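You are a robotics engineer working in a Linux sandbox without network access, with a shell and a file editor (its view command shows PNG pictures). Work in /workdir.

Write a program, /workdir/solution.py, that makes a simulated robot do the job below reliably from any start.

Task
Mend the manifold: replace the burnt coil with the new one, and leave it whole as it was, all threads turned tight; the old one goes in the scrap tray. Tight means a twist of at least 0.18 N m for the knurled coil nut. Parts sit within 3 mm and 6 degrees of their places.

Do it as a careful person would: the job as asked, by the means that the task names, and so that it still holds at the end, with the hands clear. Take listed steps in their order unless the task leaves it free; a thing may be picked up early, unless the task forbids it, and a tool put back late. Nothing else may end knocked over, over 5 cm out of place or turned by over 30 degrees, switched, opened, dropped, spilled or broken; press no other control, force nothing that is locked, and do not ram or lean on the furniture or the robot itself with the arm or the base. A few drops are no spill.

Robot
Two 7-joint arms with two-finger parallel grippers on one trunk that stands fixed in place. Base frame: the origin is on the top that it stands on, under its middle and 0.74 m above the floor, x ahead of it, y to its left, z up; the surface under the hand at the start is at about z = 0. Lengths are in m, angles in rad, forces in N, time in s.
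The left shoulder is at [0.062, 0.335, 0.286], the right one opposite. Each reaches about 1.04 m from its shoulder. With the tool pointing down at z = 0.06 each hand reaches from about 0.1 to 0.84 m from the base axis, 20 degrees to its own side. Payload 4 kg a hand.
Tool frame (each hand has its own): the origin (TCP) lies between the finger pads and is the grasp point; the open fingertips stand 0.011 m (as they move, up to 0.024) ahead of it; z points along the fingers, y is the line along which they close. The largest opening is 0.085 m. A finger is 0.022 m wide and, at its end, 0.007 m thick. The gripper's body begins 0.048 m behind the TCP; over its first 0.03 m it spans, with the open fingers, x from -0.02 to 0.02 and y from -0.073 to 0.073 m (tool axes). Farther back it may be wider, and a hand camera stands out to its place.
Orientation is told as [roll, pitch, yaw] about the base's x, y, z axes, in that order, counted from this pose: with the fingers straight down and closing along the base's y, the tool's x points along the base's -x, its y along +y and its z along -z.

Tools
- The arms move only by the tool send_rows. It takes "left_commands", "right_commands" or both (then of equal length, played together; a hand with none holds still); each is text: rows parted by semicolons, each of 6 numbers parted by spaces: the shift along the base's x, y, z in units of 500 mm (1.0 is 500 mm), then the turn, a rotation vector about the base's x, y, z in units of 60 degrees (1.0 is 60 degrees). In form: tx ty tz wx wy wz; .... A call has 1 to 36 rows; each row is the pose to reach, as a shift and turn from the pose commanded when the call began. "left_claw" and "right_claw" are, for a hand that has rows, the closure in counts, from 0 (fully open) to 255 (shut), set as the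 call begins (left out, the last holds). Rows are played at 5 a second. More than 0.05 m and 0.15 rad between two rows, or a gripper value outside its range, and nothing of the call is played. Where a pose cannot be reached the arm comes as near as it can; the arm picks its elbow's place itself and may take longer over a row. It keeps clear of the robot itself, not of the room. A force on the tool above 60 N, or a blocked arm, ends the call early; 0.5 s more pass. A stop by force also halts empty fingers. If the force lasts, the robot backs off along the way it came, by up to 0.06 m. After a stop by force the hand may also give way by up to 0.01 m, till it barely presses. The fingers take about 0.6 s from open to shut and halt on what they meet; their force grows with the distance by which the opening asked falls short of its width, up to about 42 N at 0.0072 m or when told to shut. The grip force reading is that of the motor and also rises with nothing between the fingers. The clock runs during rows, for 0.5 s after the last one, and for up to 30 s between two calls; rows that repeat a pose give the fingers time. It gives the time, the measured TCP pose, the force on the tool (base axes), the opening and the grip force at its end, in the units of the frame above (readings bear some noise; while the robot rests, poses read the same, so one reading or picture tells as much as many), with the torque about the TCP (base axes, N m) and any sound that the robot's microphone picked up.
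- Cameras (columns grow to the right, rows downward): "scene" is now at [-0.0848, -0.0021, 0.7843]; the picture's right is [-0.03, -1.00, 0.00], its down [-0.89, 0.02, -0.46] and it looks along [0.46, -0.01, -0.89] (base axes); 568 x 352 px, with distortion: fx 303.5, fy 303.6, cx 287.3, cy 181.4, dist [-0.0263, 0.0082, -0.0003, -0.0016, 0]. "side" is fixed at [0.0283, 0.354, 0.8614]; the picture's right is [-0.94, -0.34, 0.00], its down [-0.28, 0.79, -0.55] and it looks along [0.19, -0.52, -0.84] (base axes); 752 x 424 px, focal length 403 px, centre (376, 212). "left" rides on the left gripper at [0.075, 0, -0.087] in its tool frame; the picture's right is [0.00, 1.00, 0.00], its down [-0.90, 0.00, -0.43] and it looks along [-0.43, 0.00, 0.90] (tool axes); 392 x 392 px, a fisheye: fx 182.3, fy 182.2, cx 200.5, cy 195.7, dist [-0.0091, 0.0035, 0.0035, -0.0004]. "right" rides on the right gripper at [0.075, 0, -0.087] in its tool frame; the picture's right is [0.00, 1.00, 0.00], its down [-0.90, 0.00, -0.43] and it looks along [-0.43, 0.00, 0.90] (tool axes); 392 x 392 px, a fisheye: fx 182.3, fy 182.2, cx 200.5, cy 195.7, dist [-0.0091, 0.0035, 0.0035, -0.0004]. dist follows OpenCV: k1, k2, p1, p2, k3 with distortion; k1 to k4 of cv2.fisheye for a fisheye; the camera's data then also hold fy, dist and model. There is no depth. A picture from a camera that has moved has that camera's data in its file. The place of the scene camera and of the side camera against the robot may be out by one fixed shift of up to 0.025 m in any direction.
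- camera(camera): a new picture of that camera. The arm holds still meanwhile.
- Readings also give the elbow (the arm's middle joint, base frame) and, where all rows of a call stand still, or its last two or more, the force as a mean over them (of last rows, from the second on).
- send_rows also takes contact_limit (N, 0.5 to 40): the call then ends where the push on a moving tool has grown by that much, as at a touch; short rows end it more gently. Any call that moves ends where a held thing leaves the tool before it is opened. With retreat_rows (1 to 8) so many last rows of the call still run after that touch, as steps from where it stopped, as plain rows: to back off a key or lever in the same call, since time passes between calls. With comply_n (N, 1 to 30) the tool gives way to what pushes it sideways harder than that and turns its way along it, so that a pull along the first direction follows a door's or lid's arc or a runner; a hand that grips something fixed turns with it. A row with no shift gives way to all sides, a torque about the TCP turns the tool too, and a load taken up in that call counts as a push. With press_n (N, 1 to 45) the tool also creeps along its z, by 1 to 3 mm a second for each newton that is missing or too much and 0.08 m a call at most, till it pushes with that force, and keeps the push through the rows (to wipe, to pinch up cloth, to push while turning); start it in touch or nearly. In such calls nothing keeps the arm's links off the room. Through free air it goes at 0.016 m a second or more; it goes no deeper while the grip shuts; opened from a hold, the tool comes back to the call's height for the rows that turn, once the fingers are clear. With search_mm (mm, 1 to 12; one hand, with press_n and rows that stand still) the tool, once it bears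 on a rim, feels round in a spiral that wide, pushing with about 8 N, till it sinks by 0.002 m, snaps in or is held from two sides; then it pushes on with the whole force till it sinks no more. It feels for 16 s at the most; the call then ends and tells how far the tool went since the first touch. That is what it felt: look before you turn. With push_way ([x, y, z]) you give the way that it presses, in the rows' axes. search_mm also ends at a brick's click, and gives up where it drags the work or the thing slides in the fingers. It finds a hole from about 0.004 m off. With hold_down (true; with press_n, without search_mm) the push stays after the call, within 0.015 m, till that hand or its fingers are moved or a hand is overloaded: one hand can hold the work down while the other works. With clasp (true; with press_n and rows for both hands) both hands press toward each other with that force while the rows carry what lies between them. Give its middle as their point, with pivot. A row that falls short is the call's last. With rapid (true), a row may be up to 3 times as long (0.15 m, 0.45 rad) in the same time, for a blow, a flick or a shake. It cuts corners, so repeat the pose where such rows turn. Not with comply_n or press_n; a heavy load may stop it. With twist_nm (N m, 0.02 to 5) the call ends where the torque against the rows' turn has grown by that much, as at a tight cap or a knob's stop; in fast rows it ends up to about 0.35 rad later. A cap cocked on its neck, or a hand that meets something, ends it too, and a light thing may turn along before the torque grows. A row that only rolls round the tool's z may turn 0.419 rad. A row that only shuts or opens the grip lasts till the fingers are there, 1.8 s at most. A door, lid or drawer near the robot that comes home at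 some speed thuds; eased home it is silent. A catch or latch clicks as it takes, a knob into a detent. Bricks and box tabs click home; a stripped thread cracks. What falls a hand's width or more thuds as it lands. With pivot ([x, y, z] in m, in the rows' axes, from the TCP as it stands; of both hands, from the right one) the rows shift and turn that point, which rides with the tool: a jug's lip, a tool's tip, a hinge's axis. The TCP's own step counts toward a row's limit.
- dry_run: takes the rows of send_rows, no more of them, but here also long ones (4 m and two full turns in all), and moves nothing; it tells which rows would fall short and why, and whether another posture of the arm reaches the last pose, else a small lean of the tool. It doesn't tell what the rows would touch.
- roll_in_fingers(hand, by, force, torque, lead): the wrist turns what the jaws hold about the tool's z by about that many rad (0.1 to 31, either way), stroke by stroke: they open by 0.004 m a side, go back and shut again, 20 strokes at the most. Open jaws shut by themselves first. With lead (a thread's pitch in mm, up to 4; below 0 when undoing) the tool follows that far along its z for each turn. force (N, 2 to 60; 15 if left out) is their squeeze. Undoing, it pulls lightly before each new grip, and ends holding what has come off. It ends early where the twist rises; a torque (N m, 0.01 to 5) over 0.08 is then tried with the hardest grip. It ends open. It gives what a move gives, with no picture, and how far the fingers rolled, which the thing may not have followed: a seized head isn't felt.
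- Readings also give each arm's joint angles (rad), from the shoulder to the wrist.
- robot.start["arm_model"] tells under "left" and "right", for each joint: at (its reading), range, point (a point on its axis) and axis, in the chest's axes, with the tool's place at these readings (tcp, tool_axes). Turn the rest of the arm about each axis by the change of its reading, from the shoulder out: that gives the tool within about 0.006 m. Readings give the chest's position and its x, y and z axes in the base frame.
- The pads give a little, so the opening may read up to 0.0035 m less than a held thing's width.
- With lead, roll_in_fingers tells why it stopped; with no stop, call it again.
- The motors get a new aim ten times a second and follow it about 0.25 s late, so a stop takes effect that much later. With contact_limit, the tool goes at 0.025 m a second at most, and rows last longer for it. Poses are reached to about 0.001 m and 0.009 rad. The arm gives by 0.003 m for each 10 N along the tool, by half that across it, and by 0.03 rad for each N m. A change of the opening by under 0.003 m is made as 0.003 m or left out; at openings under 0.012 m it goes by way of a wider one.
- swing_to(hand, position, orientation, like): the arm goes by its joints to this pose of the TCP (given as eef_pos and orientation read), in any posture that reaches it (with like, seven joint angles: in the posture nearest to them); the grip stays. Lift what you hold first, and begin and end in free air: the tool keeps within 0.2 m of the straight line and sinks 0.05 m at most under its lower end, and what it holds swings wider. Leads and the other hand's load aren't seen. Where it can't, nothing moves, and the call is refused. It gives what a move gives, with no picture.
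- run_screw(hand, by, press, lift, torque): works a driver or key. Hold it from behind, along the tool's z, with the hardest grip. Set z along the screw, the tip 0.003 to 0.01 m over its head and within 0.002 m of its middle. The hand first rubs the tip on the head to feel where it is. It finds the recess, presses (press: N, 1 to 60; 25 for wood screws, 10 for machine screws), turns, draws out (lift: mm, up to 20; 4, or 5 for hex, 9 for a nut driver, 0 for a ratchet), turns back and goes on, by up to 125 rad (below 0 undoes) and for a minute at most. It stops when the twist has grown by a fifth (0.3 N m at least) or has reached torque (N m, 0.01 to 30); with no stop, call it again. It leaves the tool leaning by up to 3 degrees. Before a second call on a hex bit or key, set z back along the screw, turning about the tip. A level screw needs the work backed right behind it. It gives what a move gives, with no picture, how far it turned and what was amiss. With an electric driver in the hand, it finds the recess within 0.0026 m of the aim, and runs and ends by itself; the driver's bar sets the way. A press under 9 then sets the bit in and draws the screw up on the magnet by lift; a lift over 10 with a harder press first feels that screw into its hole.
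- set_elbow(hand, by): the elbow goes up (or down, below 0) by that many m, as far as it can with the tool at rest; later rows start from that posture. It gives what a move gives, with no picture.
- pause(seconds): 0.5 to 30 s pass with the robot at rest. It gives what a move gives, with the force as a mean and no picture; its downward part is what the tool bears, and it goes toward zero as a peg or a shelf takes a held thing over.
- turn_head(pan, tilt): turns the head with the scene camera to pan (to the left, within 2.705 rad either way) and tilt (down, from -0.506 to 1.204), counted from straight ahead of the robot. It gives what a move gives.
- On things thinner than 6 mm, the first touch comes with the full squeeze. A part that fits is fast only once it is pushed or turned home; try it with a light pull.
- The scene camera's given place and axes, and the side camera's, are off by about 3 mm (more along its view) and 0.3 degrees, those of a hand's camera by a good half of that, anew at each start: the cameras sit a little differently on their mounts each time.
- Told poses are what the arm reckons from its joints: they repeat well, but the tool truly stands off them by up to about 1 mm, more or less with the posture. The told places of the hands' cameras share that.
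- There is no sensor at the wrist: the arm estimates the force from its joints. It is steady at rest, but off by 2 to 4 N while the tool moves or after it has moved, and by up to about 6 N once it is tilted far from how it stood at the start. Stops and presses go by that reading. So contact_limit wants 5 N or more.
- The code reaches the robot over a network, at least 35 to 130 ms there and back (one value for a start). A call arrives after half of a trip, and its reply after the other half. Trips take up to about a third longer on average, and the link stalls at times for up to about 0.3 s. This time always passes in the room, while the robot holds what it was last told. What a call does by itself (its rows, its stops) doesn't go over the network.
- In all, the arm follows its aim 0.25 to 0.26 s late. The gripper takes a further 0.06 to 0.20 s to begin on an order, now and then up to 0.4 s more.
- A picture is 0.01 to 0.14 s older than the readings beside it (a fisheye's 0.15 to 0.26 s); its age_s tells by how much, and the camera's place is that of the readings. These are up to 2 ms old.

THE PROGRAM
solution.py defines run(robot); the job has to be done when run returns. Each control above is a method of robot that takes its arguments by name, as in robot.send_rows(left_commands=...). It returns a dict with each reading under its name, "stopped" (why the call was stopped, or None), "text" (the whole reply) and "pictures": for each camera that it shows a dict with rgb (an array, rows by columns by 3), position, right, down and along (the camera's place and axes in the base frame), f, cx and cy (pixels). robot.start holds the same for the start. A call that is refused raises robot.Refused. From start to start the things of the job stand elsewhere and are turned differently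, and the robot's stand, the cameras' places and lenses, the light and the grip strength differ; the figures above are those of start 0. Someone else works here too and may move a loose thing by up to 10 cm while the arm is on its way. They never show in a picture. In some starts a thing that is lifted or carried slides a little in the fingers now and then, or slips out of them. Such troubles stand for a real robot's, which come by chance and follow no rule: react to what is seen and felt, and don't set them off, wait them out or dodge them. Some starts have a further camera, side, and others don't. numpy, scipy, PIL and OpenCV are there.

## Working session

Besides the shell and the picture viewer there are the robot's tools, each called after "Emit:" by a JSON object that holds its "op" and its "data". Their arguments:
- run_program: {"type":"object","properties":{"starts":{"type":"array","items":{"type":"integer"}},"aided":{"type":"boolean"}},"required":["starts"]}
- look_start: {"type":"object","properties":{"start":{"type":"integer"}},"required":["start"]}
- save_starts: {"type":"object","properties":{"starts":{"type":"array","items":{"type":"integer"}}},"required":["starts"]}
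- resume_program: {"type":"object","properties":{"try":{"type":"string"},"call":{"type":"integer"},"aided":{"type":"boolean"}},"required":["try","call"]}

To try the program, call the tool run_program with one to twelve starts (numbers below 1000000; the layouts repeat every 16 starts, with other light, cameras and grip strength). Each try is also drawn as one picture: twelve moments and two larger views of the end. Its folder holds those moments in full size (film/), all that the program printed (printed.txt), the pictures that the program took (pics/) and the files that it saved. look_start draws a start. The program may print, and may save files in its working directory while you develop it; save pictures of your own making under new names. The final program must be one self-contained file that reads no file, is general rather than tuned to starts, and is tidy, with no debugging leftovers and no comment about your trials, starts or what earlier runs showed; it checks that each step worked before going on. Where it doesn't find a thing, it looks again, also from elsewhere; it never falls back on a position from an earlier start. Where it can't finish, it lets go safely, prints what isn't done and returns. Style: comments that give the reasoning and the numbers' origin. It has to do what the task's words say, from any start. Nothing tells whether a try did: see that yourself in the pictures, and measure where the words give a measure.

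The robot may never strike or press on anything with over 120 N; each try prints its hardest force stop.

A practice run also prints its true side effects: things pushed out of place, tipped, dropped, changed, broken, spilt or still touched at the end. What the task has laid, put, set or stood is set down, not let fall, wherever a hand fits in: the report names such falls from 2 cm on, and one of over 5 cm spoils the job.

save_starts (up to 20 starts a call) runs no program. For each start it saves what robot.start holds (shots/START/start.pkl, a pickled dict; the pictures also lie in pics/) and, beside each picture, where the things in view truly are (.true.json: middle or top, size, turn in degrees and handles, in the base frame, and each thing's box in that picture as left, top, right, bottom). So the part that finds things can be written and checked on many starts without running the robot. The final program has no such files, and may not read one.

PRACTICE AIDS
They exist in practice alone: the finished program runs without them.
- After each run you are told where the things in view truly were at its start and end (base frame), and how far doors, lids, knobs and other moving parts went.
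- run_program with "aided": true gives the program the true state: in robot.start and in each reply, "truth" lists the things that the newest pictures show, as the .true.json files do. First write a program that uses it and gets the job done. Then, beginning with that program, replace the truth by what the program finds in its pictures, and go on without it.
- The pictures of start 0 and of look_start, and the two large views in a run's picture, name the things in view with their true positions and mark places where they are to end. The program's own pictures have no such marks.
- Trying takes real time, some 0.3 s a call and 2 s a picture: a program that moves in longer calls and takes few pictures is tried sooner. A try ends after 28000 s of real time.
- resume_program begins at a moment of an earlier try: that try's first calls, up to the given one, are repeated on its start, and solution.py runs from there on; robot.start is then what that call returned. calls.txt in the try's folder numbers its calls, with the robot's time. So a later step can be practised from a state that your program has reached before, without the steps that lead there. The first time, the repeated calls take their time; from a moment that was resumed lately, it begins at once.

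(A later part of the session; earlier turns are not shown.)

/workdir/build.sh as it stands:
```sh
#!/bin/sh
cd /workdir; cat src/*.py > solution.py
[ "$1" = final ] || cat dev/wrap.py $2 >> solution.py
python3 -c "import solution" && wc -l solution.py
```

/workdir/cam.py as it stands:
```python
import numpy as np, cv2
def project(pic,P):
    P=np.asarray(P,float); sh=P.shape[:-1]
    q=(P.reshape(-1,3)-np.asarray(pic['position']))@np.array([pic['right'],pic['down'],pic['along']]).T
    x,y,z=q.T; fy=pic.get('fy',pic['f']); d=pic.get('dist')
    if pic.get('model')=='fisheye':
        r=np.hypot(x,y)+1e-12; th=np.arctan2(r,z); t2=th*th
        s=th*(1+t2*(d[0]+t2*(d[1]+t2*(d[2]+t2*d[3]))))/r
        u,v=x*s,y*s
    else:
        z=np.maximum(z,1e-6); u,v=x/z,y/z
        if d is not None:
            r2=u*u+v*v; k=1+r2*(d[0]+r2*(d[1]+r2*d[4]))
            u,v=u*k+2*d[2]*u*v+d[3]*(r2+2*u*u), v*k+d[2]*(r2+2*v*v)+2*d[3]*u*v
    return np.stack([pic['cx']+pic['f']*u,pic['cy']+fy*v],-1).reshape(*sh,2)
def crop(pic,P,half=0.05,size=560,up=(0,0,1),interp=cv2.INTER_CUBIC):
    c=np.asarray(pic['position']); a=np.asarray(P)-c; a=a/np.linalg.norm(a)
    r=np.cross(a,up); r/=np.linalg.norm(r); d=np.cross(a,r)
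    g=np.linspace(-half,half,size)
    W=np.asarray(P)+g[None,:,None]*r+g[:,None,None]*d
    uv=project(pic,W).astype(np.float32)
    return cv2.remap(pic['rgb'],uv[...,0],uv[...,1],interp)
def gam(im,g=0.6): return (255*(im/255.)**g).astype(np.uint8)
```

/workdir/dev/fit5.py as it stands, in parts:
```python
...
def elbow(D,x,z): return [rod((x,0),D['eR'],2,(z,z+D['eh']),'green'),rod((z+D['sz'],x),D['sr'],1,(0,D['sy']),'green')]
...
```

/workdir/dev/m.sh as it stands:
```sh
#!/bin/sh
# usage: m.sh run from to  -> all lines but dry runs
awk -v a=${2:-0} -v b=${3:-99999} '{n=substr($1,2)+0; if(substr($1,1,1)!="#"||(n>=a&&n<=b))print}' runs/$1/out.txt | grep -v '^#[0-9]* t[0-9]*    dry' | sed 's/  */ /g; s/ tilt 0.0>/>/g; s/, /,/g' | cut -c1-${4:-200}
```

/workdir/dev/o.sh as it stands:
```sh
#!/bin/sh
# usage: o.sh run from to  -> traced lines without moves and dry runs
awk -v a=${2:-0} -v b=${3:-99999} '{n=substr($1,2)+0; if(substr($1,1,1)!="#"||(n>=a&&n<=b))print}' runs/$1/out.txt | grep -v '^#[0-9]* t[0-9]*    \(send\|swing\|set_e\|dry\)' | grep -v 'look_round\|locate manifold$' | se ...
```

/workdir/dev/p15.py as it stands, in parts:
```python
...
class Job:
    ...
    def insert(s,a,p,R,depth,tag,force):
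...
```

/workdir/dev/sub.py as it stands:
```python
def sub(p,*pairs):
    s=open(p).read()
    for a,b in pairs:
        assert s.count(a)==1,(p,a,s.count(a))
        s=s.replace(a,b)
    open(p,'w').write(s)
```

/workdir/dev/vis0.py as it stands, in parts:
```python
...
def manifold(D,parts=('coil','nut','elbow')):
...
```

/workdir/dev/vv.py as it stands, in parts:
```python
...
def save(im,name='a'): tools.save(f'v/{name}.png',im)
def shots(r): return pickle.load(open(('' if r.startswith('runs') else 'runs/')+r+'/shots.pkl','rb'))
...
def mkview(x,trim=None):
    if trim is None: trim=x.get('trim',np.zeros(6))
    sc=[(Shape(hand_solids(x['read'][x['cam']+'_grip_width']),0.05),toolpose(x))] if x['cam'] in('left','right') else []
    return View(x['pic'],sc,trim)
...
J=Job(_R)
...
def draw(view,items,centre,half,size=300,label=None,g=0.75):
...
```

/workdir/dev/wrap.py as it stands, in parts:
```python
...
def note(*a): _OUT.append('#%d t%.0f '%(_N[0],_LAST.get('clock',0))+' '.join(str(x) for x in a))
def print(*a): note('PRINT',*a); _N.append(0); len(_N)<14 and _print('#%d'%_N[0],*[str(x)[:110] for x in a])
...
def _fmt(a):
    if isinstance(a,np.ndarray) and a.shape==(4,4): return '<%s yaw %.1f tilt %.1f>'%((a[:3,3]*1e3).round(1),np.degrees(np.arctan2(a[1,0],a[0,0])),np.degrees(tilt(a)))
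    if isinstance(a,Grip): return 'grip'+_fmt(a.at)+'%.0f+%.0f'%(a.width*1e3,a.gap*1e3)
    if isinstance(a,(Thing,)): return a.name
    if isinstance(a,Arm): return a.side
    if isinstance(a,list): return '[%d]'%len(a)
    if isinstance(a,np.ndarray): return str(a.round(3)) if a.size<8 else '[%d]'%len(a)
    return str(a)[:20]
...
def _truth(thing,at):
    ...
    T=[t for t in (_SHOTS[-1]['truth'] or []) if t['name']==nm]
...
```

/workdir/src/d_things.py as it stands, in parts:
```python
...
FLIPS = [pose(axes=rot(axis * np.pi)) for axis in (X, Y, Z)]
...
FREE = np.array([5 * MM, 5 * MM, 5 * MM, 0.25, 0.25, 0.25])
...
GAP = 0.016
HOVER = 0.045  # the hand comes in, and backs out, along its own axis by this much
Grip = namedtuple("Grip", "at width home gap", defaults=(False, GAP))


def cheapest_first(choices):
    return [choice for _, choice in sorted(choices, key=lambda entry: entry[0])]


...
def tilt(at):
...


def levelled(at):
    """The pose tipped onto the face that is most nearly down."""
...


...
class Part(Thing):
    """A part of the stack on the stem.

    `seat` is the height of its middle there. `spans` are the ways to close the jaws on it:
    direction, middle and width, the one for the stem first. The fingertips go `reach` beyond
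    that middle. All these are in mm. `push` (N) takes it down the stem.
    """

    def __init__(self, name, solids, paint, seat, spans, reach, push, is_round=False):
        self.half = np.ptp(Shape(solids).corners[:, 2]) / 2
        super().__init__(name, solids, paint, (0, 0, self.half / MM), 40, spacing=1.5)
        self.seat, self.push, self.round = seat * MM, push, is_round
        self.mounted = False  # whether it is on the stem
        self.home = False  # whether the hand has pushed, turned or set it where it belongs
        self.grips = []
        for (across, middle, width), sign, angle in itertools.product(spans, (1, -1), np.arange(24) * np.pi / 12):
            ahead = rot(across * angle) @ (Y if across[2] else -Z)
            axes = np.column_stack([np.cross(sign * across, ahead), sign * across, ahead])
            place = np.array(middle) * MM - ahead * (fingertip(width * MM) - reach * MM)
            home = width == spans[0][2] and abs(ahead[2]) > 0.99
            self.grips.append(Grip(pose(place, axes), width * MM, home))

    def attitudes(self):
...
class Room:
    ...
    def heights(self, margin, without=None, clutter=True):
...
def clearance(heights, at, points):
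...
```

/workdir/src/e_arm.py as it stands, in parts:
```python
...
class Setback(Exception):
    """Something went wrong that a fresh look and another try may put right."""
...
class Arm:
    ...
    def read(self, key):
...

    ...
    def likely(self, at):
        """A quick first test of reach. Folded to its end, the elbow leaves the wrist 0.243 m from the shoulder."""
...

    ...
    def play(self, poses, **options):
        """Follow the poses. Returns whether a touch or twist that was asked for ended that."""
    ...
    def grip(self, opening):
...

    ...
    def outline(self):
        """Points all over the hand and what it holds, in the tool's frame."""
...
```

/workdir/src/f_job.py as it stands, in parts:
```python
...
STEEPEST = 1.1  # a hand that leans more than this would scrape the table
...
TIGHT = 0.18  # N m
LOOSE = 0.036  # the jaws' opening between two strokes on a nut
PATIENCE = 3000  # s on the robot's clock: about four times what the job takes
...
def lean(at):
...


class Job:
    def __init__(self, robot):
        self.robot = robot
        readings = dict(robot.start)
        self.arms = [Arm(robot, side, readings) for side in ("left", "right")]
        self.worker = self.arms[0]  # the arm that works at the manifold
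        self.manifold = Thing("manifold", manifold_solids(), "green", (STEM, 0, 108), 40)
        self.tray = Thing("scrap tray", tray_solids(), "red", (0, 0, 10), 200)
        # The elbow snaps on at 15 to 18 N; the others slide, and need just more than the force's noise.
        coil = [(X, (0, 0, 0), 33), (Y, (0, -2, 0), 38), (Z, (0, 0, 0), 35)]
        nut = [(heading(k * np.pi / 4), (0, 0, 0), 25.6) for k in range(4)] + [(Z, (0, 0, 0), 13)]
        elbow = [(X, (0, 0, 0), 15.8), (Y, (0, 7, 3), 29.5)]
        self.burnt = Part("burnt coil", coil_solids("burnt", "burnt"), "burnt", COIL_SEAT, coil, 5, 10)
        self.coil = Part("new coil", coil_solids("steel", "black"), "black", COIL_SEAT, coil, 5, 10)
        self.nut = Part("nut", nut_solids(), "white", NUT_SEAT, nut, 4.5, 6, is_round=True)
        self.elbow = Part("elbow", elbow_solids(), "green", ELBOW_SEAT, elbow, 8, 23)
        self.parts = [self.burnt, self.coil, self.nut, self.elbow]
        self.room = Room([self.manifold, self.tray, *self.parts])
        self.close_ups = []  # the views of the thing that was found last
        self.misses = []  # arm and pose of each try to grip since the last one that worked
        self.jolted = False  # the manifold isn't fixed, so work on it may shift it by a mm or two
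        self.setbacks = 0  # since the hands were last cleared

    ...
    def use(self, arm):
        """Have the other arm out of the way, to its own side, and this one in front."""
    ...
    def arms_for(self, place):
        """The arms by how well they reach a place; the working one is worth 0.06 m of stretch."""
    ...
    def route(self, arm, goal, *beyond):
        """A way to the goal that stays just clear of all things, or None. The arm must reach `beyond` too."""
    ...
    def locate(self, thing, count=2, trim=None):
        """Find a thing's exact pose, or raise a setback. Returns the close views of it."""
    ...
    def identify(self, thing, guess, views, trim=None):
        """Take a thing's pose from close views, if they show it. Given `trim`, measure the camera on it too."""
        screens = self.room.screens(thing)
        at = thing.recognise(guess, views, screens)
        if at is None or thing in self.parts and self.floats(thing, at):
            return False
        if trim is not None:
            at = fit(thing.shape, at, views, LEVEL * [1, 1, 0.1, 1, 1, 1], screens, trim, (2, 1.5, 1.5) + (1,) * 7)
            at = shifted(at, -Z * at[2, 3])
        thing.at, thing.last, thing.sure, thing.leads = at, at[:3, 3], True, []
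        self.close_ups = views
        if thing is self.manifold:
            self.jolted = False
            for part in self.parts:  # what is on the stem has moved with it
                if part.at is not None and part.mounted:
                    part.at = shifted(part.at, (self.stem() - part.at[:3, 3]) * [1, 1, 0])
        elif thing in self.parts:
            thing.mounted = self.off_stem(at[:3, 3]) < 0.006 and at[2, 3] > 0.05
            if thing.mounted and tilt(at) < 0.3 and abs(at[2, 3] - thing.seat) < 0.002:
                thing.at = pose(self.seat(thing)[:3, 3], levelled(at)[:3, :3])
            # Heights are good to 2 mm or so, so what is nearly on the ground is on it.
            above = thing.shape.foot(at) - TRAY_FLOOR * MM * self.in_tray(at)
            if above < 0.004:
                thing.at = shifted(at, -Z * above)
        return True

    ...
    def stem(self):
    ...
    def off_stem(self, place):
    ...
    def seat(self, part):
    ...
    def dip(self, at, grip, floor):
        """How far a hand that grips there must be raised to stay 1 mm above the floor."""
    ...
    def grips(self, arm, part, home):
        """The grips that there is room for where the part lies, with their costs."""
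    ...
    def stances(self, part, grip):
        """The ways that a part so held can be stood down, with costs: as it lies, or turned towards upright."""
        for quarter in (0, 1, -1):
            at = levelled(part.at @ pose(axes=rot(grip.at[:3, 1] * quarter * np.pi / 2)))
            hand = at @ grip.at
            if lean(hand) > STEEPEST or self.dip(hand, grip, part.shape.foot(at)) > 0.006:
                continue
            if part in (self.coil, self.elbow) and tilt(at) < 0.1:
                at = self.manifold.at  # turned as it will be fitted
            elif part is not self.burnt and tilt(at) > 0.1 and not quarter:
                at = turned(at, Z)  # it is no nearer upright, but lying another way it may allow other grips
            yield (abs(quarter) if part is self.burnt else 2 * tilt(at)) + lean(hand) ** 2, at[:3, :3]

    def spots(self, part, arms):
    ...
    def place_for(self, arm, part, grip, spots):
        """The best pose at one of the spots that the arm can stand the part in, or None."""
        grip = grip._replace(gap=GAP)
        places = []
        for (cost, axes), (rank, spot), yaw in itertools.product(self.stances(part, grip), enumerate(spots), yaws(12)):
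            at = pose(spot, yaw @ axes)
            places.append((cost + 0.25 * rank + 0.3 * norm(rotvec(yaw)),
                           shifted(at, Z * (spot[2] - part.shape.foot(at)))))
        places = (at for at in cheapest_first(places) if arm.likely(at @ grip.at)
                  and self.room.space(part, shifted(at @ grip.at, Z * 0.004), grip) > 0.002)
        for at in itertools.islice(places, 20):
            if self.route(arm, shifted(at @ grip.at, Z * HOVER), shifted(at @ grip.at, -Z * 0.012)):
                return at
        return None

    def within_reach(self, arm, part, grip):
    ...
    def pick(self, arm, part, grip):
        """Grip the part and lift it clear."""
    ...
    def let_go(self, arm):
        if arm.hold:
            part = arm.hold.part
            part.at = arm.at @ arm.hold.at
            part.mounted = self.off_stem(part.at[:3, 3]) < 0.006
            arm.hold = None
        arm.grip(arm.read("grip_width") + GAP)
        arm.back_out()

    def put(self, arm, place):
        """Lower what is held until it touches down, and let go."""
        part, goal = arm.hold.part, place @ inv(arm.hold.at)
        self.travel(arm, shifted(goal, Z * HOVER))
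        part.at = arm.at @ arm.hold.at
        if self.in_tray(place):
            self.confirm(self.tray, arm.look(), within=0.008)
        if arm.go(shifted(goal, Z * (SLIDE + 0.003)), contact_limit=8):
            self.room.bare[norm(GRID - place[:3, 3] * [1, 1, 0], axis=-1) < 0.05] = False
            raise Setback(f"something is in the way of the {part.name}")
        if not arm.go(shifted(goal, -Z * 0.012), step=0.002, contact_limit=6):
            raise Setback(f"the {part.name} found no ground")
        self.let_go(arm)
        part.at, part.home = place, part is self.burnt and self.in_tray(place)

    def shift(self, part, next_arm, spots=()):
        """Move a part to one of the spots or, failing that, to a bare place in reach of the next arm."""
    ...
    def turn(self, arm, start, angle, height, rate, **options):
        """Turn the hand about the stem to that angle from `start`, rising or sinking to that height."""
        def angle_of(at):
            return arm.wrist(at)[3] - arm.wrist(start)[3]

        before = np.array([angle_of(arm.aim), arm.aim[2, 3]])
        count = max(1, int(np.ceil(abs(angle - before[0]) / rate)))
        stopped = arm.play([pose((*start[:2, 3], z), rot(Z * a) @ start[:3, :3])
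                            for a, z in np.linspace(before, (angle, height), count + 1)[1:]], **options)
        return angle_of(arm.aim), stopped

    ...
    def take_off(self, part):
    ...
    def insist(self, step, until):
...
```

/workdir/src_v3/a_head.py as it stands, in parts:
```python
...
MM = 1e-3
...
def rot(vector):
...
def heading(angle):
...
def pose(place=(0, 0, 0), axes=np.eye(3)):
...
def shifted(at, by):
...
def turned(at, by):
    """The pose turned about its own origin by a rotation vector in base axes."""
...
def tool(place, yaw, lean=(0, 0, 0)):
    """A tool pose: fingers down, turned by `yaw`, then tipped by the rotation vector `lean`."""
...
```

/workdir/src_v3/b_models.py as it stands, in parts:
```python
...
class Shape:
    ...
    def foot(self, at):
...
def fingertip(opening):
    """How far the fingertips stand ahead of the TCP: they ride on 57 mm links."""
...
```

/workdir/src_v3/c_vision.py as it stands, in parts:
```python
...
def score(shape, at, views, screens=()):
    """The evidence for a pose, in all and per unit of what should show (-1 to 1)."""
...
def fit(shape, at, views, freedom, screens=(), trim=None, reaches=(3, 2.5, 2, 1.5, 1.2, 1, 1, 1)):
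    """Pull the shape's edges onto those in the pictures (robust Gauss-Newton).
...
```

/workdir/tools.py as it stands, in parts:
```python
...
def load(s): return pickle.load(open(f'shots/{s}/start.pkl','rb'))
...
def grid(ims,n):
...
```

```bash
cd /workdir; cat > dev/t9.py <<'E'
exec(open('dev/vv.py').read())
D=pickle.load(open('dev/set3.pkl','rb')); ims=[]
for run,sh in (('026_start6',57),('026_start11',59)):
  S=shots(run)
  for o in D:
    if o['run'].endswith(run) and o['name']=='elbow' and o['shot']==sh:
        V=[mkview(x) for x in S[sh-2:sh+1]]
        at=fit(J.elbow.shape,o['result'],V,FREE)
        print(o['truth'],np.round(o['result'][:3],3),np.round(at[:3],3),score(J.elbow.shape,o['result'],V),score(J.elbow.shape,at,V))
        for v in V: ims.append(draw(v,[(J.elbow.shape,o['result'])],o['result'][:3,3],0.03,300))
save(grid(ims,3))
E
python3 dev/t9.py
```

```text
{'name': 'drain elbow', 'centre': [0.185, -0.047, 0.006], 'size': [0.016, 0.03, 0.02], 'yaw': 125.0, 'tilt': 90, 'foot_top_z': [-0.004, 0.017]} [[-0.     0.571 -0.821  0.181]
 [ 0.    -0.821 -0.571 -0.042]
 [-1.    -0.    -0.     0.008]] [[-0.137  0.572 -0.809  0.181]
 [ 0.149 -0.795 -0.588 -0.042]
 [-0.979 -0.201  0.024  0.008]] (np.float64(406.30216247998226), np.float64(0.5737412144142516)) (np.float64(441.53811660581005), np.float64(0.6217773123338028))
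{'name': 'drain elbow', 'centre': [0.283, 0.15, 0.006], 'size': [0.016, 0.03, 0.02], 'yaw': -25.0, 'tilt': 90, 'foot_top_z': [-0.004, 0.017]} [[ 0.     0.91   0.415  0.276]
 [-0.    -0.415  0.91   0.153]
 [ 1.    -0.     0.     0.008]] [[ 0.113  0.9    0.421  0.276]
 [-0.128 -0.407  0.904  0.153]
 [ 0.985 -0.156  0.069  0.008]] (np.float64(497.34313944059613), np.float64(0.7022176235695367)) (np.float64(522.8750444747081), np.float64(0.7451820452191067))
```

View /workdir/v/a.png

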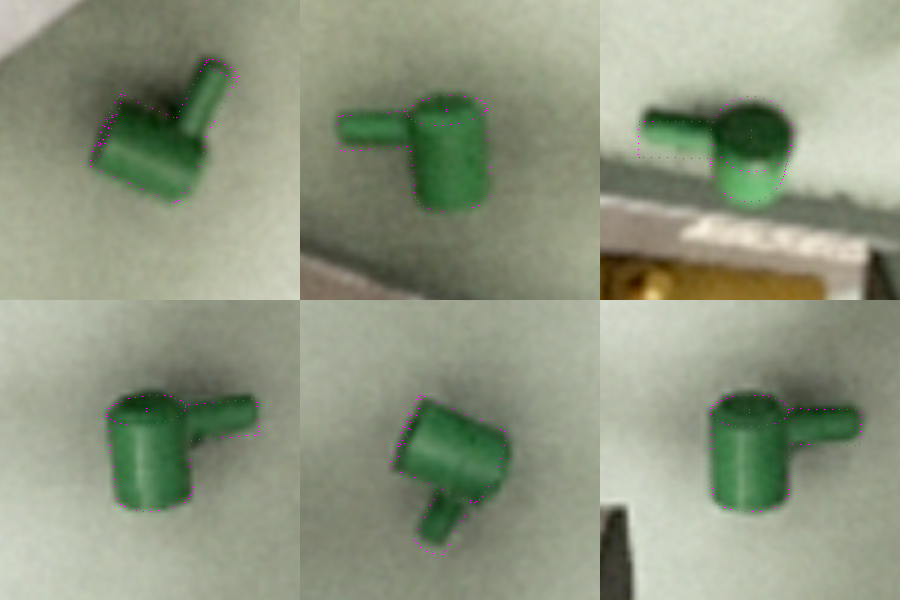

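```bash
cd /workdir; cat > /tmp/e3.py <<'E'
import sys; sys.path.insert(0,'/workdir/dev')
from sub import sub
sub('src/f_job.py',
("""                            for a, z in np.linspace(before, (angle, height), count + 1)[1:]], **options)""",
 """                            for a, z in np.linspace(before, (angle, height), count + 1)], **options)"""),
("""            if thing.mounted and tilt(at) < 0.3 and abs(at[2, 3] - thing.seat) < 0.002:
                thing.at = pose(self.seat(thing)[:3, 3], levelled(at)[:3, :3])
""","""            if thing.mounted and abs(at[2, 2]) > 0.95:  # the stem holds it straight
                height = thing.seat if abs(at[2, 3] - thing.seat) < 0.002 else at[2, 3]
                thing.at = pose(self.stem() + Z * height, levelled(at)[:3, :3])
"""),
("""        for quarter in (0, 1, -1):
            at = levelled(part.at @ pose(axes=rot(grip.at[:3, 1] * quarter * np.pi / 2)))
            hand = at @ grip.at
            if lean(hand) > STEEPEST or self.dip(hand, grip, part.shape.foot(at)) > 0.006:
                continue
            if part in (self.coil, self.elbow) and tilt(at) < 0.1:
                at = self.manifold.at  # turned as it will be fitted
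            elif part is not self.burnt and tilt(at) > 0.1 and not quarter:
                at = turned(at, Z)  # it is no nearer upright, but lying another way it may allow other grips
            yield (abs(quarter) if part is self.burnt else 2 * tilt(at)) + lean(hand) ** 2, at[:3, :3]
""","""        across = grip.at[:3, 1]
        for quarter, short in ((0, 0), *itertools.product((1, -1), (0, 0.26, 0.52))):
            rest = levelled(part.at @ pose(axes=rot(across * quarter * np.pi / 2)))
            if part in (self.coil, self.elbow) and tilt(rest) < 0.1:
                rest = self.manifold.at  # turned as it will be fitted
            elif part is not self.burnt and tilt(rest) > 0.1 and not quarter:
                rest = turned(rest, Z)  # it is no nearer upright, but lying another way it may allow other grips
            at = rest @ pose(axes=rot(-across * quarter * short))  # let go on an edge, it settles the rest of the way
            hand = at @ grip.at
            if lean(hand) < STEEPEST and self.dip(hand, grip, part.shape.foot(at)) < 0.003:
                yield (abs(quarter) if part is self.burnt else 2 * tilt(rest)) + lean(hand) ** 2 + 2 * short, at[:3, :3]
"""),
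("part.at, part.home = place, part is self.burnt","part.at, part.home = levelled(place), part is self.burnt"),
)
E
python3 /tmp/e3.py
cat > dev/elb.py <<'E'

# righting practice for the elbow
_CAP=1500
def _run(self):
    rng=np.random.default_rng(int(self.robot.start['right_eef_pos'][0]*1e4+self.robot.start['left_eef_pos'][1]*1e6)%2**31)
    self.insist(self.survey,9e9); self.insist(lambda:self.take_off(self.elbow),9e9)
    part=self.elbow; every=part.grips; arm=self.worker; home=part.at[:3,3]*[1,1,0]; k=int(rng.integers(4))
    def cycle():
        nonlocal k
        part.grips=every; self.locate(part); note('STATE',_fmt(part.at),'spout z %.2f'%part.at[2,1])
        if tilt(part.at)<0.1:
            g=next(g for g in cheapest_first(self.grips(arm,part,True)) if self.within_reach(self.use(arm),part,g)); self.pick(arm,part,g)
            for _ in range(50):
                goal=tool(home+Z*0.05,rng.uniform(0,6.3),heading(rng.uniform(0,6.3))*rng.uniform(0.7,0.9))
                if not arm.likely(goal): continue
                goal=shifted(goal,Z*max(0,0.012-clearance(self.room.heights(0.012,part),goal,arm.outline())))
                path=self.route(arm,goal)
                if path and goal[2,3]<0.08: break
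            arm.play(path); arm.grip(0.04); arm.grip(0); raise Setback('tipped')
        if abs(tilt(part.at)-1.57)<0.3:
            k=(k+1)%4; want=(0,15,30,45)[k]; note('TRY',want)
            part.grips=[g for g in every if g.width>0.02 and abs(np.degrees(np.arcsin(-g.at[2,2]))-want)<3]
        self.shift(part,arm)
        return False
    for _ in range(2): self.insist(cycle,1300)
Job.run=_run
E
./build.sh dev dev/elb.py
```

```text
1639 solution.py
```

Emit:
{"op": "run_program", "data": {"starts": [6,11,12,0], "aided": true}}

```text
start 6: the program ran to its end; ended at 1313 s after 997 calls; force stops 0; side effects: vb elbow1 is still touched; picture: runs/028_start6/film.png
truly, at the start (base frame, m): manifold base middle [0.265, -0.027, 0.052], turned -84.0 degrees; new coil middle [0.238, 0.147, 0.018], turned -97.0 degrees; blue coil middle [0.267, -0.069, 0.06], turned -84.0 degrees; knurled coil nut middle [0.26, 0.015, 0.084], turned -84.0 degrees; drain elbow middle [0.267, 0.016, 0.103], turned -84.0 degrees; knurled coil nut middle [0.269, -0.069, 0.084], turned -84.0 degrees; drain elbow middle [0.276, -0.068, 0.103], turned -84.0 degrees; burnt coil middle [0.258, 0.015, 0.06], turned -84.0 degrees; scrap top [0.209, -0.249, 0.004], turned -93.0 degrees; manifold leaflet middle [0.493, -0.006, 0.133], turned -94.0 degrees; scrap tray middle [0.209, -0.249, 0.015], turned -93.0 degrees; panel dial middle [0.279, 0.42, 0.017], turned -90.0 degrees; spare coil board middle [0.096, 0.169, 0.004], turned -61.0 degrees
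truly, at the end (base frame, m): manifold base middle [0.265, -0.027, 0.052], turned -84.0 degrees; new coil middle [0.238, 0.147, 0.018], turned -97.0 degrees; blue coil middle [0.267, -0.069, 0.06], turned -84.0 degrees; knurled coil nut middle [0.26, 0.015, 0.084], turned -84.0 degrees; drain elbow middle [0.056, 0.014, 0.01], turned -29.0 degrees; knurled coil nut middle [0.269, -0.069, 0.084], turned -84.0 degrees; drain elbow middle [0.276, -0.068, 0.103], turned -84.0 degrees; burnt coil middle [0.258, 0.015, 0.06], turned -84.0 degrees; scrap top [0.209, -0.249, 0.004], turned -93.0 degrees; spare coil board middle [0.096, 0.169, 0.004], turned -61.0 degrees; scrap tray middle [0.209, -0.249, 0.015], turned -93.0 degrees; manifold leaflet middle [0.493, -0.006, 0.133], turned -94.0 degrees; trim ring middle [0.231, 0.42, 0.018], turned -90.0 degrees; panel dial middle [0.279, 0.42, 0.017], turned -90.0 degrees
#59 Setback: tipped
#59 The elbow has slipped out of the fingers.
#78 Setback: no hand can get at the elbow
#86 The elbow isn't at [0.06 0.01].
#98 The elbow isn't at [0.24 0.13].
#105 The elbow isn't at [ 0.36 -0.08].
#121 Setback: the elbow isn't where it was
#131 The elbow isn't at [0.06 0.01].
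#143 The elbow isn't at [0.23 0.14].
#149 The elbow isn't at [0.06 0.01].
#155 The elbow isn't at [ 0.35 -0.08].

start 11: the program ran to its end; ended at 432 s after 345 calls; force stops 0; side effects: none; picture: runs/028_start11/film.png
truly, at the start (base frame, m): manifold base middle [0.187, 0.021, 0.052], turned -116.0 degrees; new coil middle [0.151, 0.242, 0.026], turned 99.0 degrees; blue coil middle [0.167, -0.016, 0.06], turned -116.0 degrees; knurled coil nut middle [0.205, 0.059, 0.084], turned -116.0 degrees; drain elbow middle [0.212, 0.056, 0.103], turned -116.0 degrees; knurled coil nut middle [0.169, -0.017, 0.084], turned -116.0 degrees; drain elbow middle [0.175, -0.02, 0.103], turned -116.0 degrees; burnt coil middle [0.204, 0.06, 0.06], turned -116.0 degrees; scrap top [0.134, -0.179, 0.004], turned -79.0 degrees; manifold leaflet middle [0.454, 0.113, 0.133], turned -106.0 degrees; spare coil board middle [0.21, 0.284, 0.004], turned -86.0 degrees; scrap tray middle [0.134, -0.179, 0.015], turned -79.0 degrees
truly, at the end (base frame, m): manifold base middle [0.187, 0.021, 0.052], turned -116.0 degrees; new coil middle [0.151, 0.242, 0.026], turned 99.0 degrees; blue coil middle [0.167, -0.016, 0.06], turned -116.0 degrees; knurled coil nut middle [0.205, 0.059, 0.084], turned -116.0 degrees; drain elbow middle [0.238, 0.158, 0.006], turned 13.0 degrees; knurled coil nut middle [0.169, -0.017, 0.084], turned -116.0 degrees; drain elbow middle [0.175, -0.02, 0.103], turned -116.0 degrees; burnt coil middle [0.204, 0.06, 0.06], turned -116.0 degrees; scrap top [0.134, -0.179, 0.004], turned -79.0 degrees; spare coil board middle [0.21, 0.284, 0.004], turned -86.0 degrees; manifold leaflet middle [0.454, 0.113, 0.133], turned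 -106.0 degrees; scrap tray middle [0.134, -0.179, 0.015], turned -79.0 degrees; trim ring middle [0.231, 0.52, 0.018], turned -90.0 degrees; panel dial middle [0.279, 0.52, 0.017], turned -90.0 degrees; panel dial rack middle [0.271, 0.555, 0.009], turned -90.0 degrees; display bezel middle [0.319, 0.555, 0.013], turned -90.0 degrees
#61 Setback: tipped
#61 The elbow has slipped out of the fingers.
#76 Setback: no hand can get at the elbow
#84 Setback: no hand can get at the elbow
#92 Setback: no hand can get at the elbow
#100 Setback: no hand can get at the elbow
#108 Setback: no hand can get at the elbow
#116 Setback: no hand can get at the elbow
#124 Setback: no hand can get at the elbow
#132 Setback: no hand can get at the elbow
#140 Setback: no hand can get at the elbow

start 12: the program ran to its end; ended at 521 s after 395 calls; force stops 0; side effects: none; picture: runs/028_start12/film.png
truly, at the start (base frame, m): manifold base middle [0.244, -0.34, 0.052], turned -86.0 degrees; new coil middle [0.143, -0.079, 0.026], turned 140.0 degrees; blue coil middle [0.245, -0.382, 0.06], turned -86.0 degrees; knurled coil nut middle [0.241, -0.298, 0.084], turned -86.0 degrees; drain elbow middle [0.248, -0.298, 0.103], turned -86.0 degrees; knurled coil nut middle [0.247, -0.382, 0.084], turned -86.0 degrees; drain elbow middle [0.254, -0.382, 0.103], turned -86.0 degrees; burnt coil middle [0.239, -0.298, 0.06], turned -86.0 degrees; scrap top [0.142, -0.551, 0.004], turned -88.0 degrees; manifold leaflet middle [0.441, -0.484, 0.133], turned -90.0 degrees; display bezel middle [0.319, 0.155, 0.013], turned -90.0 degrees; panel dial middle [0.279, 0.12, 0.017], turned -90.0 degrees; fascia middle [0.391, 0.25, 0.02], turned -90.0 degrees
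truly, at the end (base frame, m): manifold base middle [0.244, -0.34, 0.052], turned -86.0 degrees; new coil middle [0.143, -0.079, 0.026], turned 140.0 degrees; blue coil middle [0.245, -0.382, 0.06], turned -86.0 degrees; knurled coil nut middle [0.241, -0.298, 0.084], turned -86.0 degrees; drain elbow middle [0.338, -0.361, 0.009], turned -45.0 degrees; knurled coil nut middle [0.247, -0.382, 0.084], turned -86.0 degrees; drain elbow middle [0.254, -0.382, 0.103], turned -86.0 degrees; burnt coil middle [0.239, -0.298, 0.06], turned -86.0 degrees; scrap top [0.142, -0.551, 0.004], turned -88.0 degrees; manifold leaflet middle [0.442, -0.485, 0.133], turned -90.0 degrees; spare coil board middle [0.11, -0.146, 0.004], turned -63.0 degrees; scrap tray middle [0.142, -0.551, 0.015], turned -88.0 degrees; panel dial middle [0.279, 0.12, 0.017], turned -90.0 degrees; trim ring middle [0.231, 0.12, 0.018], turned -90.0 degrees
#59 Setback: tipped
#59 The elbow has slipped out of the fingers.
#75 Setback: no hand can get at the elbow
#83 Setback: no hand can get at the elbow
#91 Setback: no hand can get at the elbow
#107 Setback: the held thing left the tool
#107 The elbow has slipped out of the fingers.
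#122 Setback: no hand can get at the elbow
#130 Setback: no hand can get at the elbow
#138 Setback: no hand can get at the elbow
#152 Setback: the held thing left the tool

start 0: the program ran to its end; ended at 485 s after 390 calls; force stops 0; side effects: none; picture: runs/028_start0/film.png
truly, at the start (base frame, m): manifold base middle [0.248, -0.085, 0.052], turned -67.0 degrees; new coil middle [0.092, 0.227, 0.022], turned 87.0 degrees; blue coil middle [0.262, -0.124, 0.06], turned -67.0 degrees; knurled coil nut middle [0.232, -0.046, 0.084], turned -67.0 degrees; drain elbow middle [0.238, -0.043, 0.103], turned -67.0 degrees; knurled coil nut middle [0.264, -0.124, 0.084], turned -67.0 degrees; drain elbow middle [0.27, -0.121, 0.103], turned -67.0 degrees; burnt coil middle [0.23, -0.047, 0.06], turned -67.0 degrees; scrap top [0.221, -0.277, 0.004], turned -95.0 degrees; manifold leaflet middle [0.493, -0.056, 0.133], turned -88.0 degrees; scrap tray middle [0.221, -0.277, 0.015], turned -95.0 degrees
truly, at the end (base frame, m): manifold base middle [0.248, -0.085, 0.052], turned -67.0 degrees; new coil middle [0.092, 0.227, 0.022], turned 87.0 degrees; blue coil middle [0.262, -0.124, 0.06], turned -67.0 degrees; knurled coil nut middle [0.232, -0.046, 0.084], turned -67.0 degrees; drain elbow middle [0.287, 0.026, 0.006], turned -147.0 degrees; knurled coil nut middle [0.264, -0.124, 0.084], turned -67.0 degrees; drain elbow middle [0.27, -0.121, 0.103], turned -67.0 degrees; burnt coil middle [0.23, -0.047, 0.06], turned -67.0 degrees; scrap top [0.221, -0.277, 0.004], turned -95.0 degrees; spare coil board middle [0.167, 0.167, 0.004], turned -76.0 degrees; manifold leaflet middle [0.493, -0.056, 0.133], turned -88.0 degrees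; scrap tray middle [0.221, -0.277, 0.015], turned -95.0 degrees; panel dial middle [0.279, 0.42, 0.017], turned -90.0 degrees; trim ring middle [0.231, 0.42, 0.018], turned -90.0 degrees; display bezel middle [0.319, 0.455, 0.013], turned -90.0 degrees; panel dial rack middle [0.271, 0.455, 0.009], turned -90.0 degrees
#61 Setback: tipped
#61 The elbow has slipped out of the fingers.
#76 Setback: no hand can get at the elbow
#84 Setback: no hand can get at the elbow
#92 Setback: no hand can get at the elbow
#105 Setback: the fingers met something on their way round the elbow
#114 Setback: no hand can get at the elbow
#122 Setback: no hand can get at the elbow
#130 Setback: no hand can get at the elbow
#143 Setback: the fingers met something on their way round the elbow
#152 Setback: no hand can get at the elbow
```

```bash
cd /workdir; for r in 11 12 0; do sh dev/o.sh 028_start$r 60 160 175 | grep -v "recognise -> \|confirm\|^#[0-9]* t[0-9]* \(locate\|shift\|mount\|recover\)" | cut -d' ' -f1,3- | sed 's/cpu.*//' | head -22; echo; done; grep -c dry runs/028_start11/out.txt; sh dev/m.sh 028_start12 99 107; sh dev/m.sh 028_start0 100 105
```

```text
#61 PRINT Setback: tipped
#61 PRINT The elbow has slipped out of the fingers.
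#70 sightings -> elbow <[244.7 160.6 5.6] yaw -19.8 tilt 90.0>132 0.66 <[117.9 -66.7 9.7] yaw 146.2 tilt 90.0>15 0.66 <[ 84.9 -131.5 9.1] yaw -70.7 tilt 90.0>24 0.48 
#76 STATE <[244.6 160.4 8.6] yaw 29.2 tilt 86.6> spout z -0.25
#76 TRY 45
#76 PRINT Setback: no hand can get at the elbow
#84 STATE <[244.5 160.1 8.6] yaw 28.8 tilt 86.6> spout z -0.25
#84 TRY 0
#84 PRINT Setback: no hand can get at the elbow
#92 STATE <[244.7 160.2 8.6] yaw 29.2 tilt 86.6> spout z -0.25
#92 TRY 15
#92 PRINT Setback: no hand can get at the elbow
#100 STATE <[244.5 160.5 8.6] yaw 29.1 tilt 86.6> spout z -0.25
#100 TRY 30
#100 PRINT Setback: no hand can get at the elbow
#108 STATE <[244.6 160.4 8.6] yaw 28.9 tilt 86.6> spout z -0.25
#108 TRY 45
#108 PRINT Setback: no hand can get at the elbow
#116 STATE <[244.5 160.3 8.6] yaw 29.3 tilt 86.6> spout z -0.25
#116 TRY 0
#116 PRINT Setback: no hand can get at the elbow
#124 STATE <[244.7 160.4 8.6] yaw 28.6 tilt 86.6> spout z -0.25

#69 sightings -> elbow <[ 251.2 -168.8 6. ] yaw 49.1 tilt 90.0>137 0.67 <[ 245.7 -427.7 9.5] yaw 157.0 tilt 90.0>12 0.64 <[ 188.1 -495.4 9.1] yaw 88.2 tilt 90.0>3 0.45 cp
#75 STATE <[ 251.9 -167.5 8.2] yaw 51.4 tilt 92.0> spout z -0.21
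#75 TRY 15
#75 PRINT Setback: no hand can get at the elbow
#83 STATE <[ 252.3 -167.4 8.2] yaw 50.5 tilt 92.0> spout z -0.21
#83 TRY 30
#83 PRINT Setback: no hand can get at the elbow
#91 STATE <[ 252.4 -167.7 8.2] yaw 50.8 tilt 92.0> spout z -0.21
#91 TRY 45
#91 PRINT Setback: no hand can get at the elbow
#99 STATE <[ 252.5 -167.6 8.2] yaw 50.7 tilt 92.0> spout z -0.21
#99 TRY 0
#99 pick left elbow grip<[-23.5 5.5 2.7] yaw -173.7 tilt 90.0>30+16
#106 put left <[ 276. -158. 12.4] yaw -85.8 tilt 29.8>
#107 PRINT Setback: the held thing left the tool
#107 PRINT The elbow has slipped out of the fingers.
#116 sightings -> elbow <[ 333.4 -272.5 7.8] yaw -0.4 tilt 90.0>133 0.69 <[ 257. -427. 9.3] yaw -92.2 tilt 90.0>14 0.67 
#122 STATE <[ 333. -269.9 8.6] yaw 37.5 tilt 91.2> spout z -0.23
#122 TRY 15
#122 PRINT Setback: no hand can get at the elbow
#130 STATE <[ 332.8 -269.9 8.6] yaw 38.0 tilt 91.2> spout z -0.23
#130 TRY 30

#61 PRINT Setback: tipped
#61 PRINT The elbow has slipped out of the fingers.
#70 sightings -> elbow <[292.1 29.6 8.7] yaw -66.8 tilt 90.0>107 0.55 
#76 STATE <[292.5 29.9 8.1] yaw -161.1 tilt 87.7> spout z -0.19
#76 TRY 15
#76 PRINT Setback: no hand can get at the elbow
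#84 STATE <[292.4 29.8 8.1] yaw -161.4 tilt 87.7> spout z -0.19
#84 TRY 30
#84 PRINT Setback: no hand can get at the elbow
#92 STATE <[292.3 29.5 8.1] yaw -161.5 tilt 87.7> spout z -0.19
#92 TRY 45
#92 PRINT Setback: no hand can get at the elbow
#100 STATE <[292.3 29.7 8.1] yaw -160.9 tilt 87.7> spout z -0.19
#100 TRY 0
#100 pick right elbow grip<[22.8 5.7 -2.7] yaw -158.8 tilt 90.0>30+16
#105 PRINT Setback: the fingers met something on their way round the elbow
#114 STATE <[292.3 30.4 8.1] yaw -159.0 tilt 87.7> spout z -0.19
#114 TRY 15
#114 PRINT Setback: no hand can get at the elbow
#122 STATE <[291.9 30.5 8.1] yaw -159.1 tilt 87.7> spout z -0.19
#122 TRY 30
#122 PRINT Setback: no hand can get at the elbow

1
#99 t191 recognise -> elbow shots<22 <[ 252.5 -167.6 8.3] yaw 50.7 tilt 92.0> s 334 0.73 ERR [ 1.1 -0.5 0.8] true yaw 59 tilt 90 cpu 0.2
#99 t191 STATE <[ 252.5 -167.6 8.2] yaw 50.7 tilt 92.0> spout z -0.21
#99 t191 TRY 0
#99 t191 shift elbow left
#99 t191 pick left elbow grip<[-23.5 5.5 2.7] yaw -173.7 tilt 90.0>30+16
#100 t194 send_ l 3 {'left_claw': 118} [0.2523,-0.1674,0.083] [0.0,0.0,1.05] F [1.2,0.3,-1.7] Tz -0.32 w 0.0459 q3 -0.1 
#101 t197 send_ l 14 [0.2385,-0.1823,0.074] [0.21,-0.03,-0.52] F [-0.4,0.4,1.4] Tz -0.18 w 0.0459 q3 -0.4 
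#103 t198 confirm elbow [-1.8 0.3 0.7] s 161 0.68
#104 t201 send_ l 2 {'contact_limit': 10} [0.2434,-0.1746,0.0296] [0.21,-0.03,-0.51] F [1.3,1.3,1.4] Tz -0.15 w 0.0459 q3 -0.4 
#105 t202 send_ l 3 {'left_claw': 255} [0.2434,-0.1747,0.0299] [0.21,-0.03,-0.51] F [2.0,1.2,1.9] Tz -0.09 w 0.029 q3 -0.4 
#106 t204 send_ l 3 {'contact_limit': 34.5} [0.2444,-0.175,0.042] [0.21,-0.03,-0.51] F [-0.3,1.3,0.5] Tz -0.4 w 0.029 q3 -0.4 
#106 t204 put left <[ 276. -158. 12.4] yaw -85.8 tilt 29.8>
#107 t208 send_ l 22 [0.2753,-0.1446,0.0699] [-0.39,0.8,1.15] F [-0.9,-0.4,3.4] Tz 0.05 w 0.0 q3 -0.5 stopped in row 19 (left hand): the held thing left the tool; the commanded pose is now the
#107 t208 PRINT Setback: the held thing left the tool
#107 t208 recover
#107 t208 PRINT The elbow has slipped out of the fingers.
#100 t214 recognise -> elbow shots<22 <[292.3 29.7 8.5] yaw -160.9 tilt 87.7> s 310 0.67 ERR [-0.6 0.2 1.2] true yaw -147 tilt 90 cpu 0.2
#100 t214 STATE <[292.3 29.7 8.1] yaw -160.9 tilt 87.7> spout z -0.19
#100 t214 TRY 0
#100 t214 shift elbow right
#100 t214 pick right elbow grip<[22.8 5.7 -2.7] yaw -158.8 tilt 90.0>30+16
#101 t216 send_ r 3 {'right_claw': 118} [0.2927,0.0295,0.0829] [-0.0,0.0,-2.62] F [-0.1,-0.1,-0.5] Tz -0.05 w 0.0452 q3 0.1 
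#102 t220 send_ r 15 [0.2738,0.0244,0.0733] [-0.19,0.04,2.1] F [-1.6,-1.8,-1.2] Tz 0.12 w 0.0452 q3 0.6 
#104 t221 confirm elbow [0.3 0.5 0.1] s 174 0.74
#105 t224 send_ r 2 {'contact_limit': 10} [0.2815,0.0264,0.0385] [-0.18,0.04,2.1] F [-1.6,-1.7,2.1] Tz 0.0 w 0.0455 q3 0.5 stopped in row 2 (right hand): the force on the tool changed by as much as wa
#105 t224 PRINT Setback: the fingers met something on their way round the elbow
#105 t224 recover
```

```bash
cd /workdir; cat > /tmp/e4.py <<'E'
import sys; sys.path.insert(0,'/workdir/dev')
from sub import sub
sub('src/d_things.py',
("""Grip = namedtuple("Grip", "at width home gap", defaults=(False, GAP))
""","""Grip = namedtuple("Grip", "at width home gap", defaults=(False, GAP))
# Where jaws can close on a part: direction, middle and width (mm), and the hand's angles about that direction.
Span = namedtuple("Span", "across middle width angles", defaults=[np.arange(24) * np.pi / 12])
"""),
("""    `seat` is the height of its middle there. `spans` are the ways to close the jaws on it:
    direction, middle and width, the one for the stem first. The fingertips go `reach` beyond
    that middle. All these are in mm. `push` (N) takes it down the stem.
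""","""    `seat` is the height of its middle there (mm). The first of its `spans` is the one to use on the
    stem, and the fingertips go `reach` (mm) beyond a span's middle. `push` (N) takes it down the stem.
"""),
("""        for (across, middle, width), sign, angle in itertools.product(spans, (1, -1), np.arange(24) * np.pi / 12):
            ahead = rot(across * angle) @ (Y if across[2] else -Z)
            axes = np.column_stack([np.cross(sign * across, ahead), sign * across, ahead])
            place = np.array(middle) * MM - ahead * (fingertip(width * MM) - reach * MM)
            home = width == spans[0][2] and abs(ahead[2]) > 0.99
            self.grips.append(Grip(pose(place, axes), width * MM, home))
""","""        for across, middle, width, angles in spans:
            for sign, angle in itertools.product((1, -1), angles):
                ahead = rot(across * angle) @ (Y if across[2] else -Z)
                axes = np.column_stack([np.cross(sign * across, ahead), sign * across, ahead])
                place = np.array(middle) * MM - ahead * (fingertip(width * MM) - reach * MM)
                home = width == spans[0].width and abs(ahead[2]) > 0.99
                self.grips.append(Grip(pose(place, axes), width * MM, home))
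"""))
sub('src/f_job.py',
("""        coil = [(X, (0, 0, 0), 33), (Y, (0, -2, 0), 38), (Z, (0, 0, 0), 35)]
        nut = [(heading(k * np.pi / 4), (0, 0, 0), 25.6) for k in range(4)] + [(Z, (0, 0, 0), 13)]
        elbow = [(X, (0, 0, 0), 15.8), (Y, (0, 7, 3), 29.5)]
""","""        coil = [Span(X, (0, 0, 0), 33), Span(Y, (0, -2, 0), 38), Span(Z, (0, 0, 0), 35)]
        nut = [Span(heading(k * np.pi / 4), (0, 0, 0), 25.6) for k in range(4)] + [Span(Z, (0, 0, 0), 13)]
        # A fallen elbow is taken by a corner of the pads, which passes its spout by 1.5 mm.
        elbow = [Span(X, (0, 0, 0), 15.8), Span(Z, (0, 0, -0.5), 18.5),
                 *(Span(Y, (side * 9.2, 0, -8.2), 15.8, [side * np.pi / 4]) for side in (1, -1))]
"""),
("""            # Heights are good to 2 mm or so""","""            if thing is self.elbow and abs(at[2, 2]) < 0.2:  # it has rolled onto its spout, but its body is round
                thing.at = at = levelled(at)
            # Heights are good to 2 mm or so"""),
("(0, 0.26, 0.52))):","(0, 0.26, 0.45))):"),
("part.shape.foot(at)) < 0.003:","part.shape.foot(at)) < 0.005:"),
("""        grip = grip._replace(gap=GAP)
""","""        grip = grip._replace(gap=max(GAP, RELEASE - grip.width))
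"""),
("""        if arm.hold:
            part = arm.hold.part
            part.at = arm.at @ arm.hold.at
            part.mounted = self.off_stem(part.at[:3, 3]) < 0.006
            arm.hold = None
        arm.grip(arm.read("grip_width") + GAP)
""","""        opening = arm.read("grip_width") + GAP
        if arm.hold:
            part = arm.hold.part
            part.at = arm.at @ arm.hold.at
            part.mounted = self.off_stem(part.at[:3, 3]) < 0.006
            arm.hold, opening = None, max(opening, RELEASE)
        arm.grip(opening)
"""),
("""LOOSE = 0.036""","""RELEASE = 0.048  # jaws this far open clear the elbow's spout
LOOSE = 0.036"""),
)
E
python3 /tmp/e4.py
cat > dev/elb.py <<'E'

# righting practice for the elbow and the nut
_CAP=800
def _run(self):
    rng=np.random.default_rng(int(_SHOTS[0]['pic']['rgb'].sum())) if self.insist(self.survey,9e9) else 0
    self.insist(lambda:self.take_off(self.elbow),9e9)
    part=self.elbow; arm=self.worker; home=part.at[:3,3]*[1,1,0]
    nut=rng.random()<0.34
    if nut: self.insist(lambda:self.take_off(self.nut),9e9); part=self.nut; home=part.at[:3,3]*[1,1,0]
    def cycle():
        self.locate(part); note('STATE',part.name,_fmt(part.at),'spout z %.2f'%part.at[2,1],_truth(part,part.at))
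        if tilt(part.at)<0.1 and nut: part.at=part.at@FLIPS[0]; note('PRETEND')
        elif tilt(part.at)<0.1:
            if self.arms_for(part.at[:3,3])[0] is not arm: return self.shift(part,arm)
            g=next(g for g in cheapest_first(self.grips(arm,part,True)) if self.within_reach(self.use(arm),part,g)); self.pick(arm,part,g)
            for _ in range(50):
                goal=tool(home+Z*0.04,rng.uniform(0,6.3),heading(rng.uniform(0,6.3))*rng.uniform(0.7,0.9))
                if not arm.likely(goal): continue
                goal=shifted(goal,Z*max(0,0.006-clearance(self.room.heights(0.012,part),goal,arm.outline())))
                path=self.route(arm,goal)
                if path and goal[2,3]<0.06: break
            arm.play(path); note('TIP'); self.let_go(arm); part.sure=False; return False
        self.shift(part,arm)
        return False
    for _ in range(2): self.insist(cycle,700)
Job.run=_run
E
./build.sh dev dev/elb.py
```

```text
1647 solution.py
```

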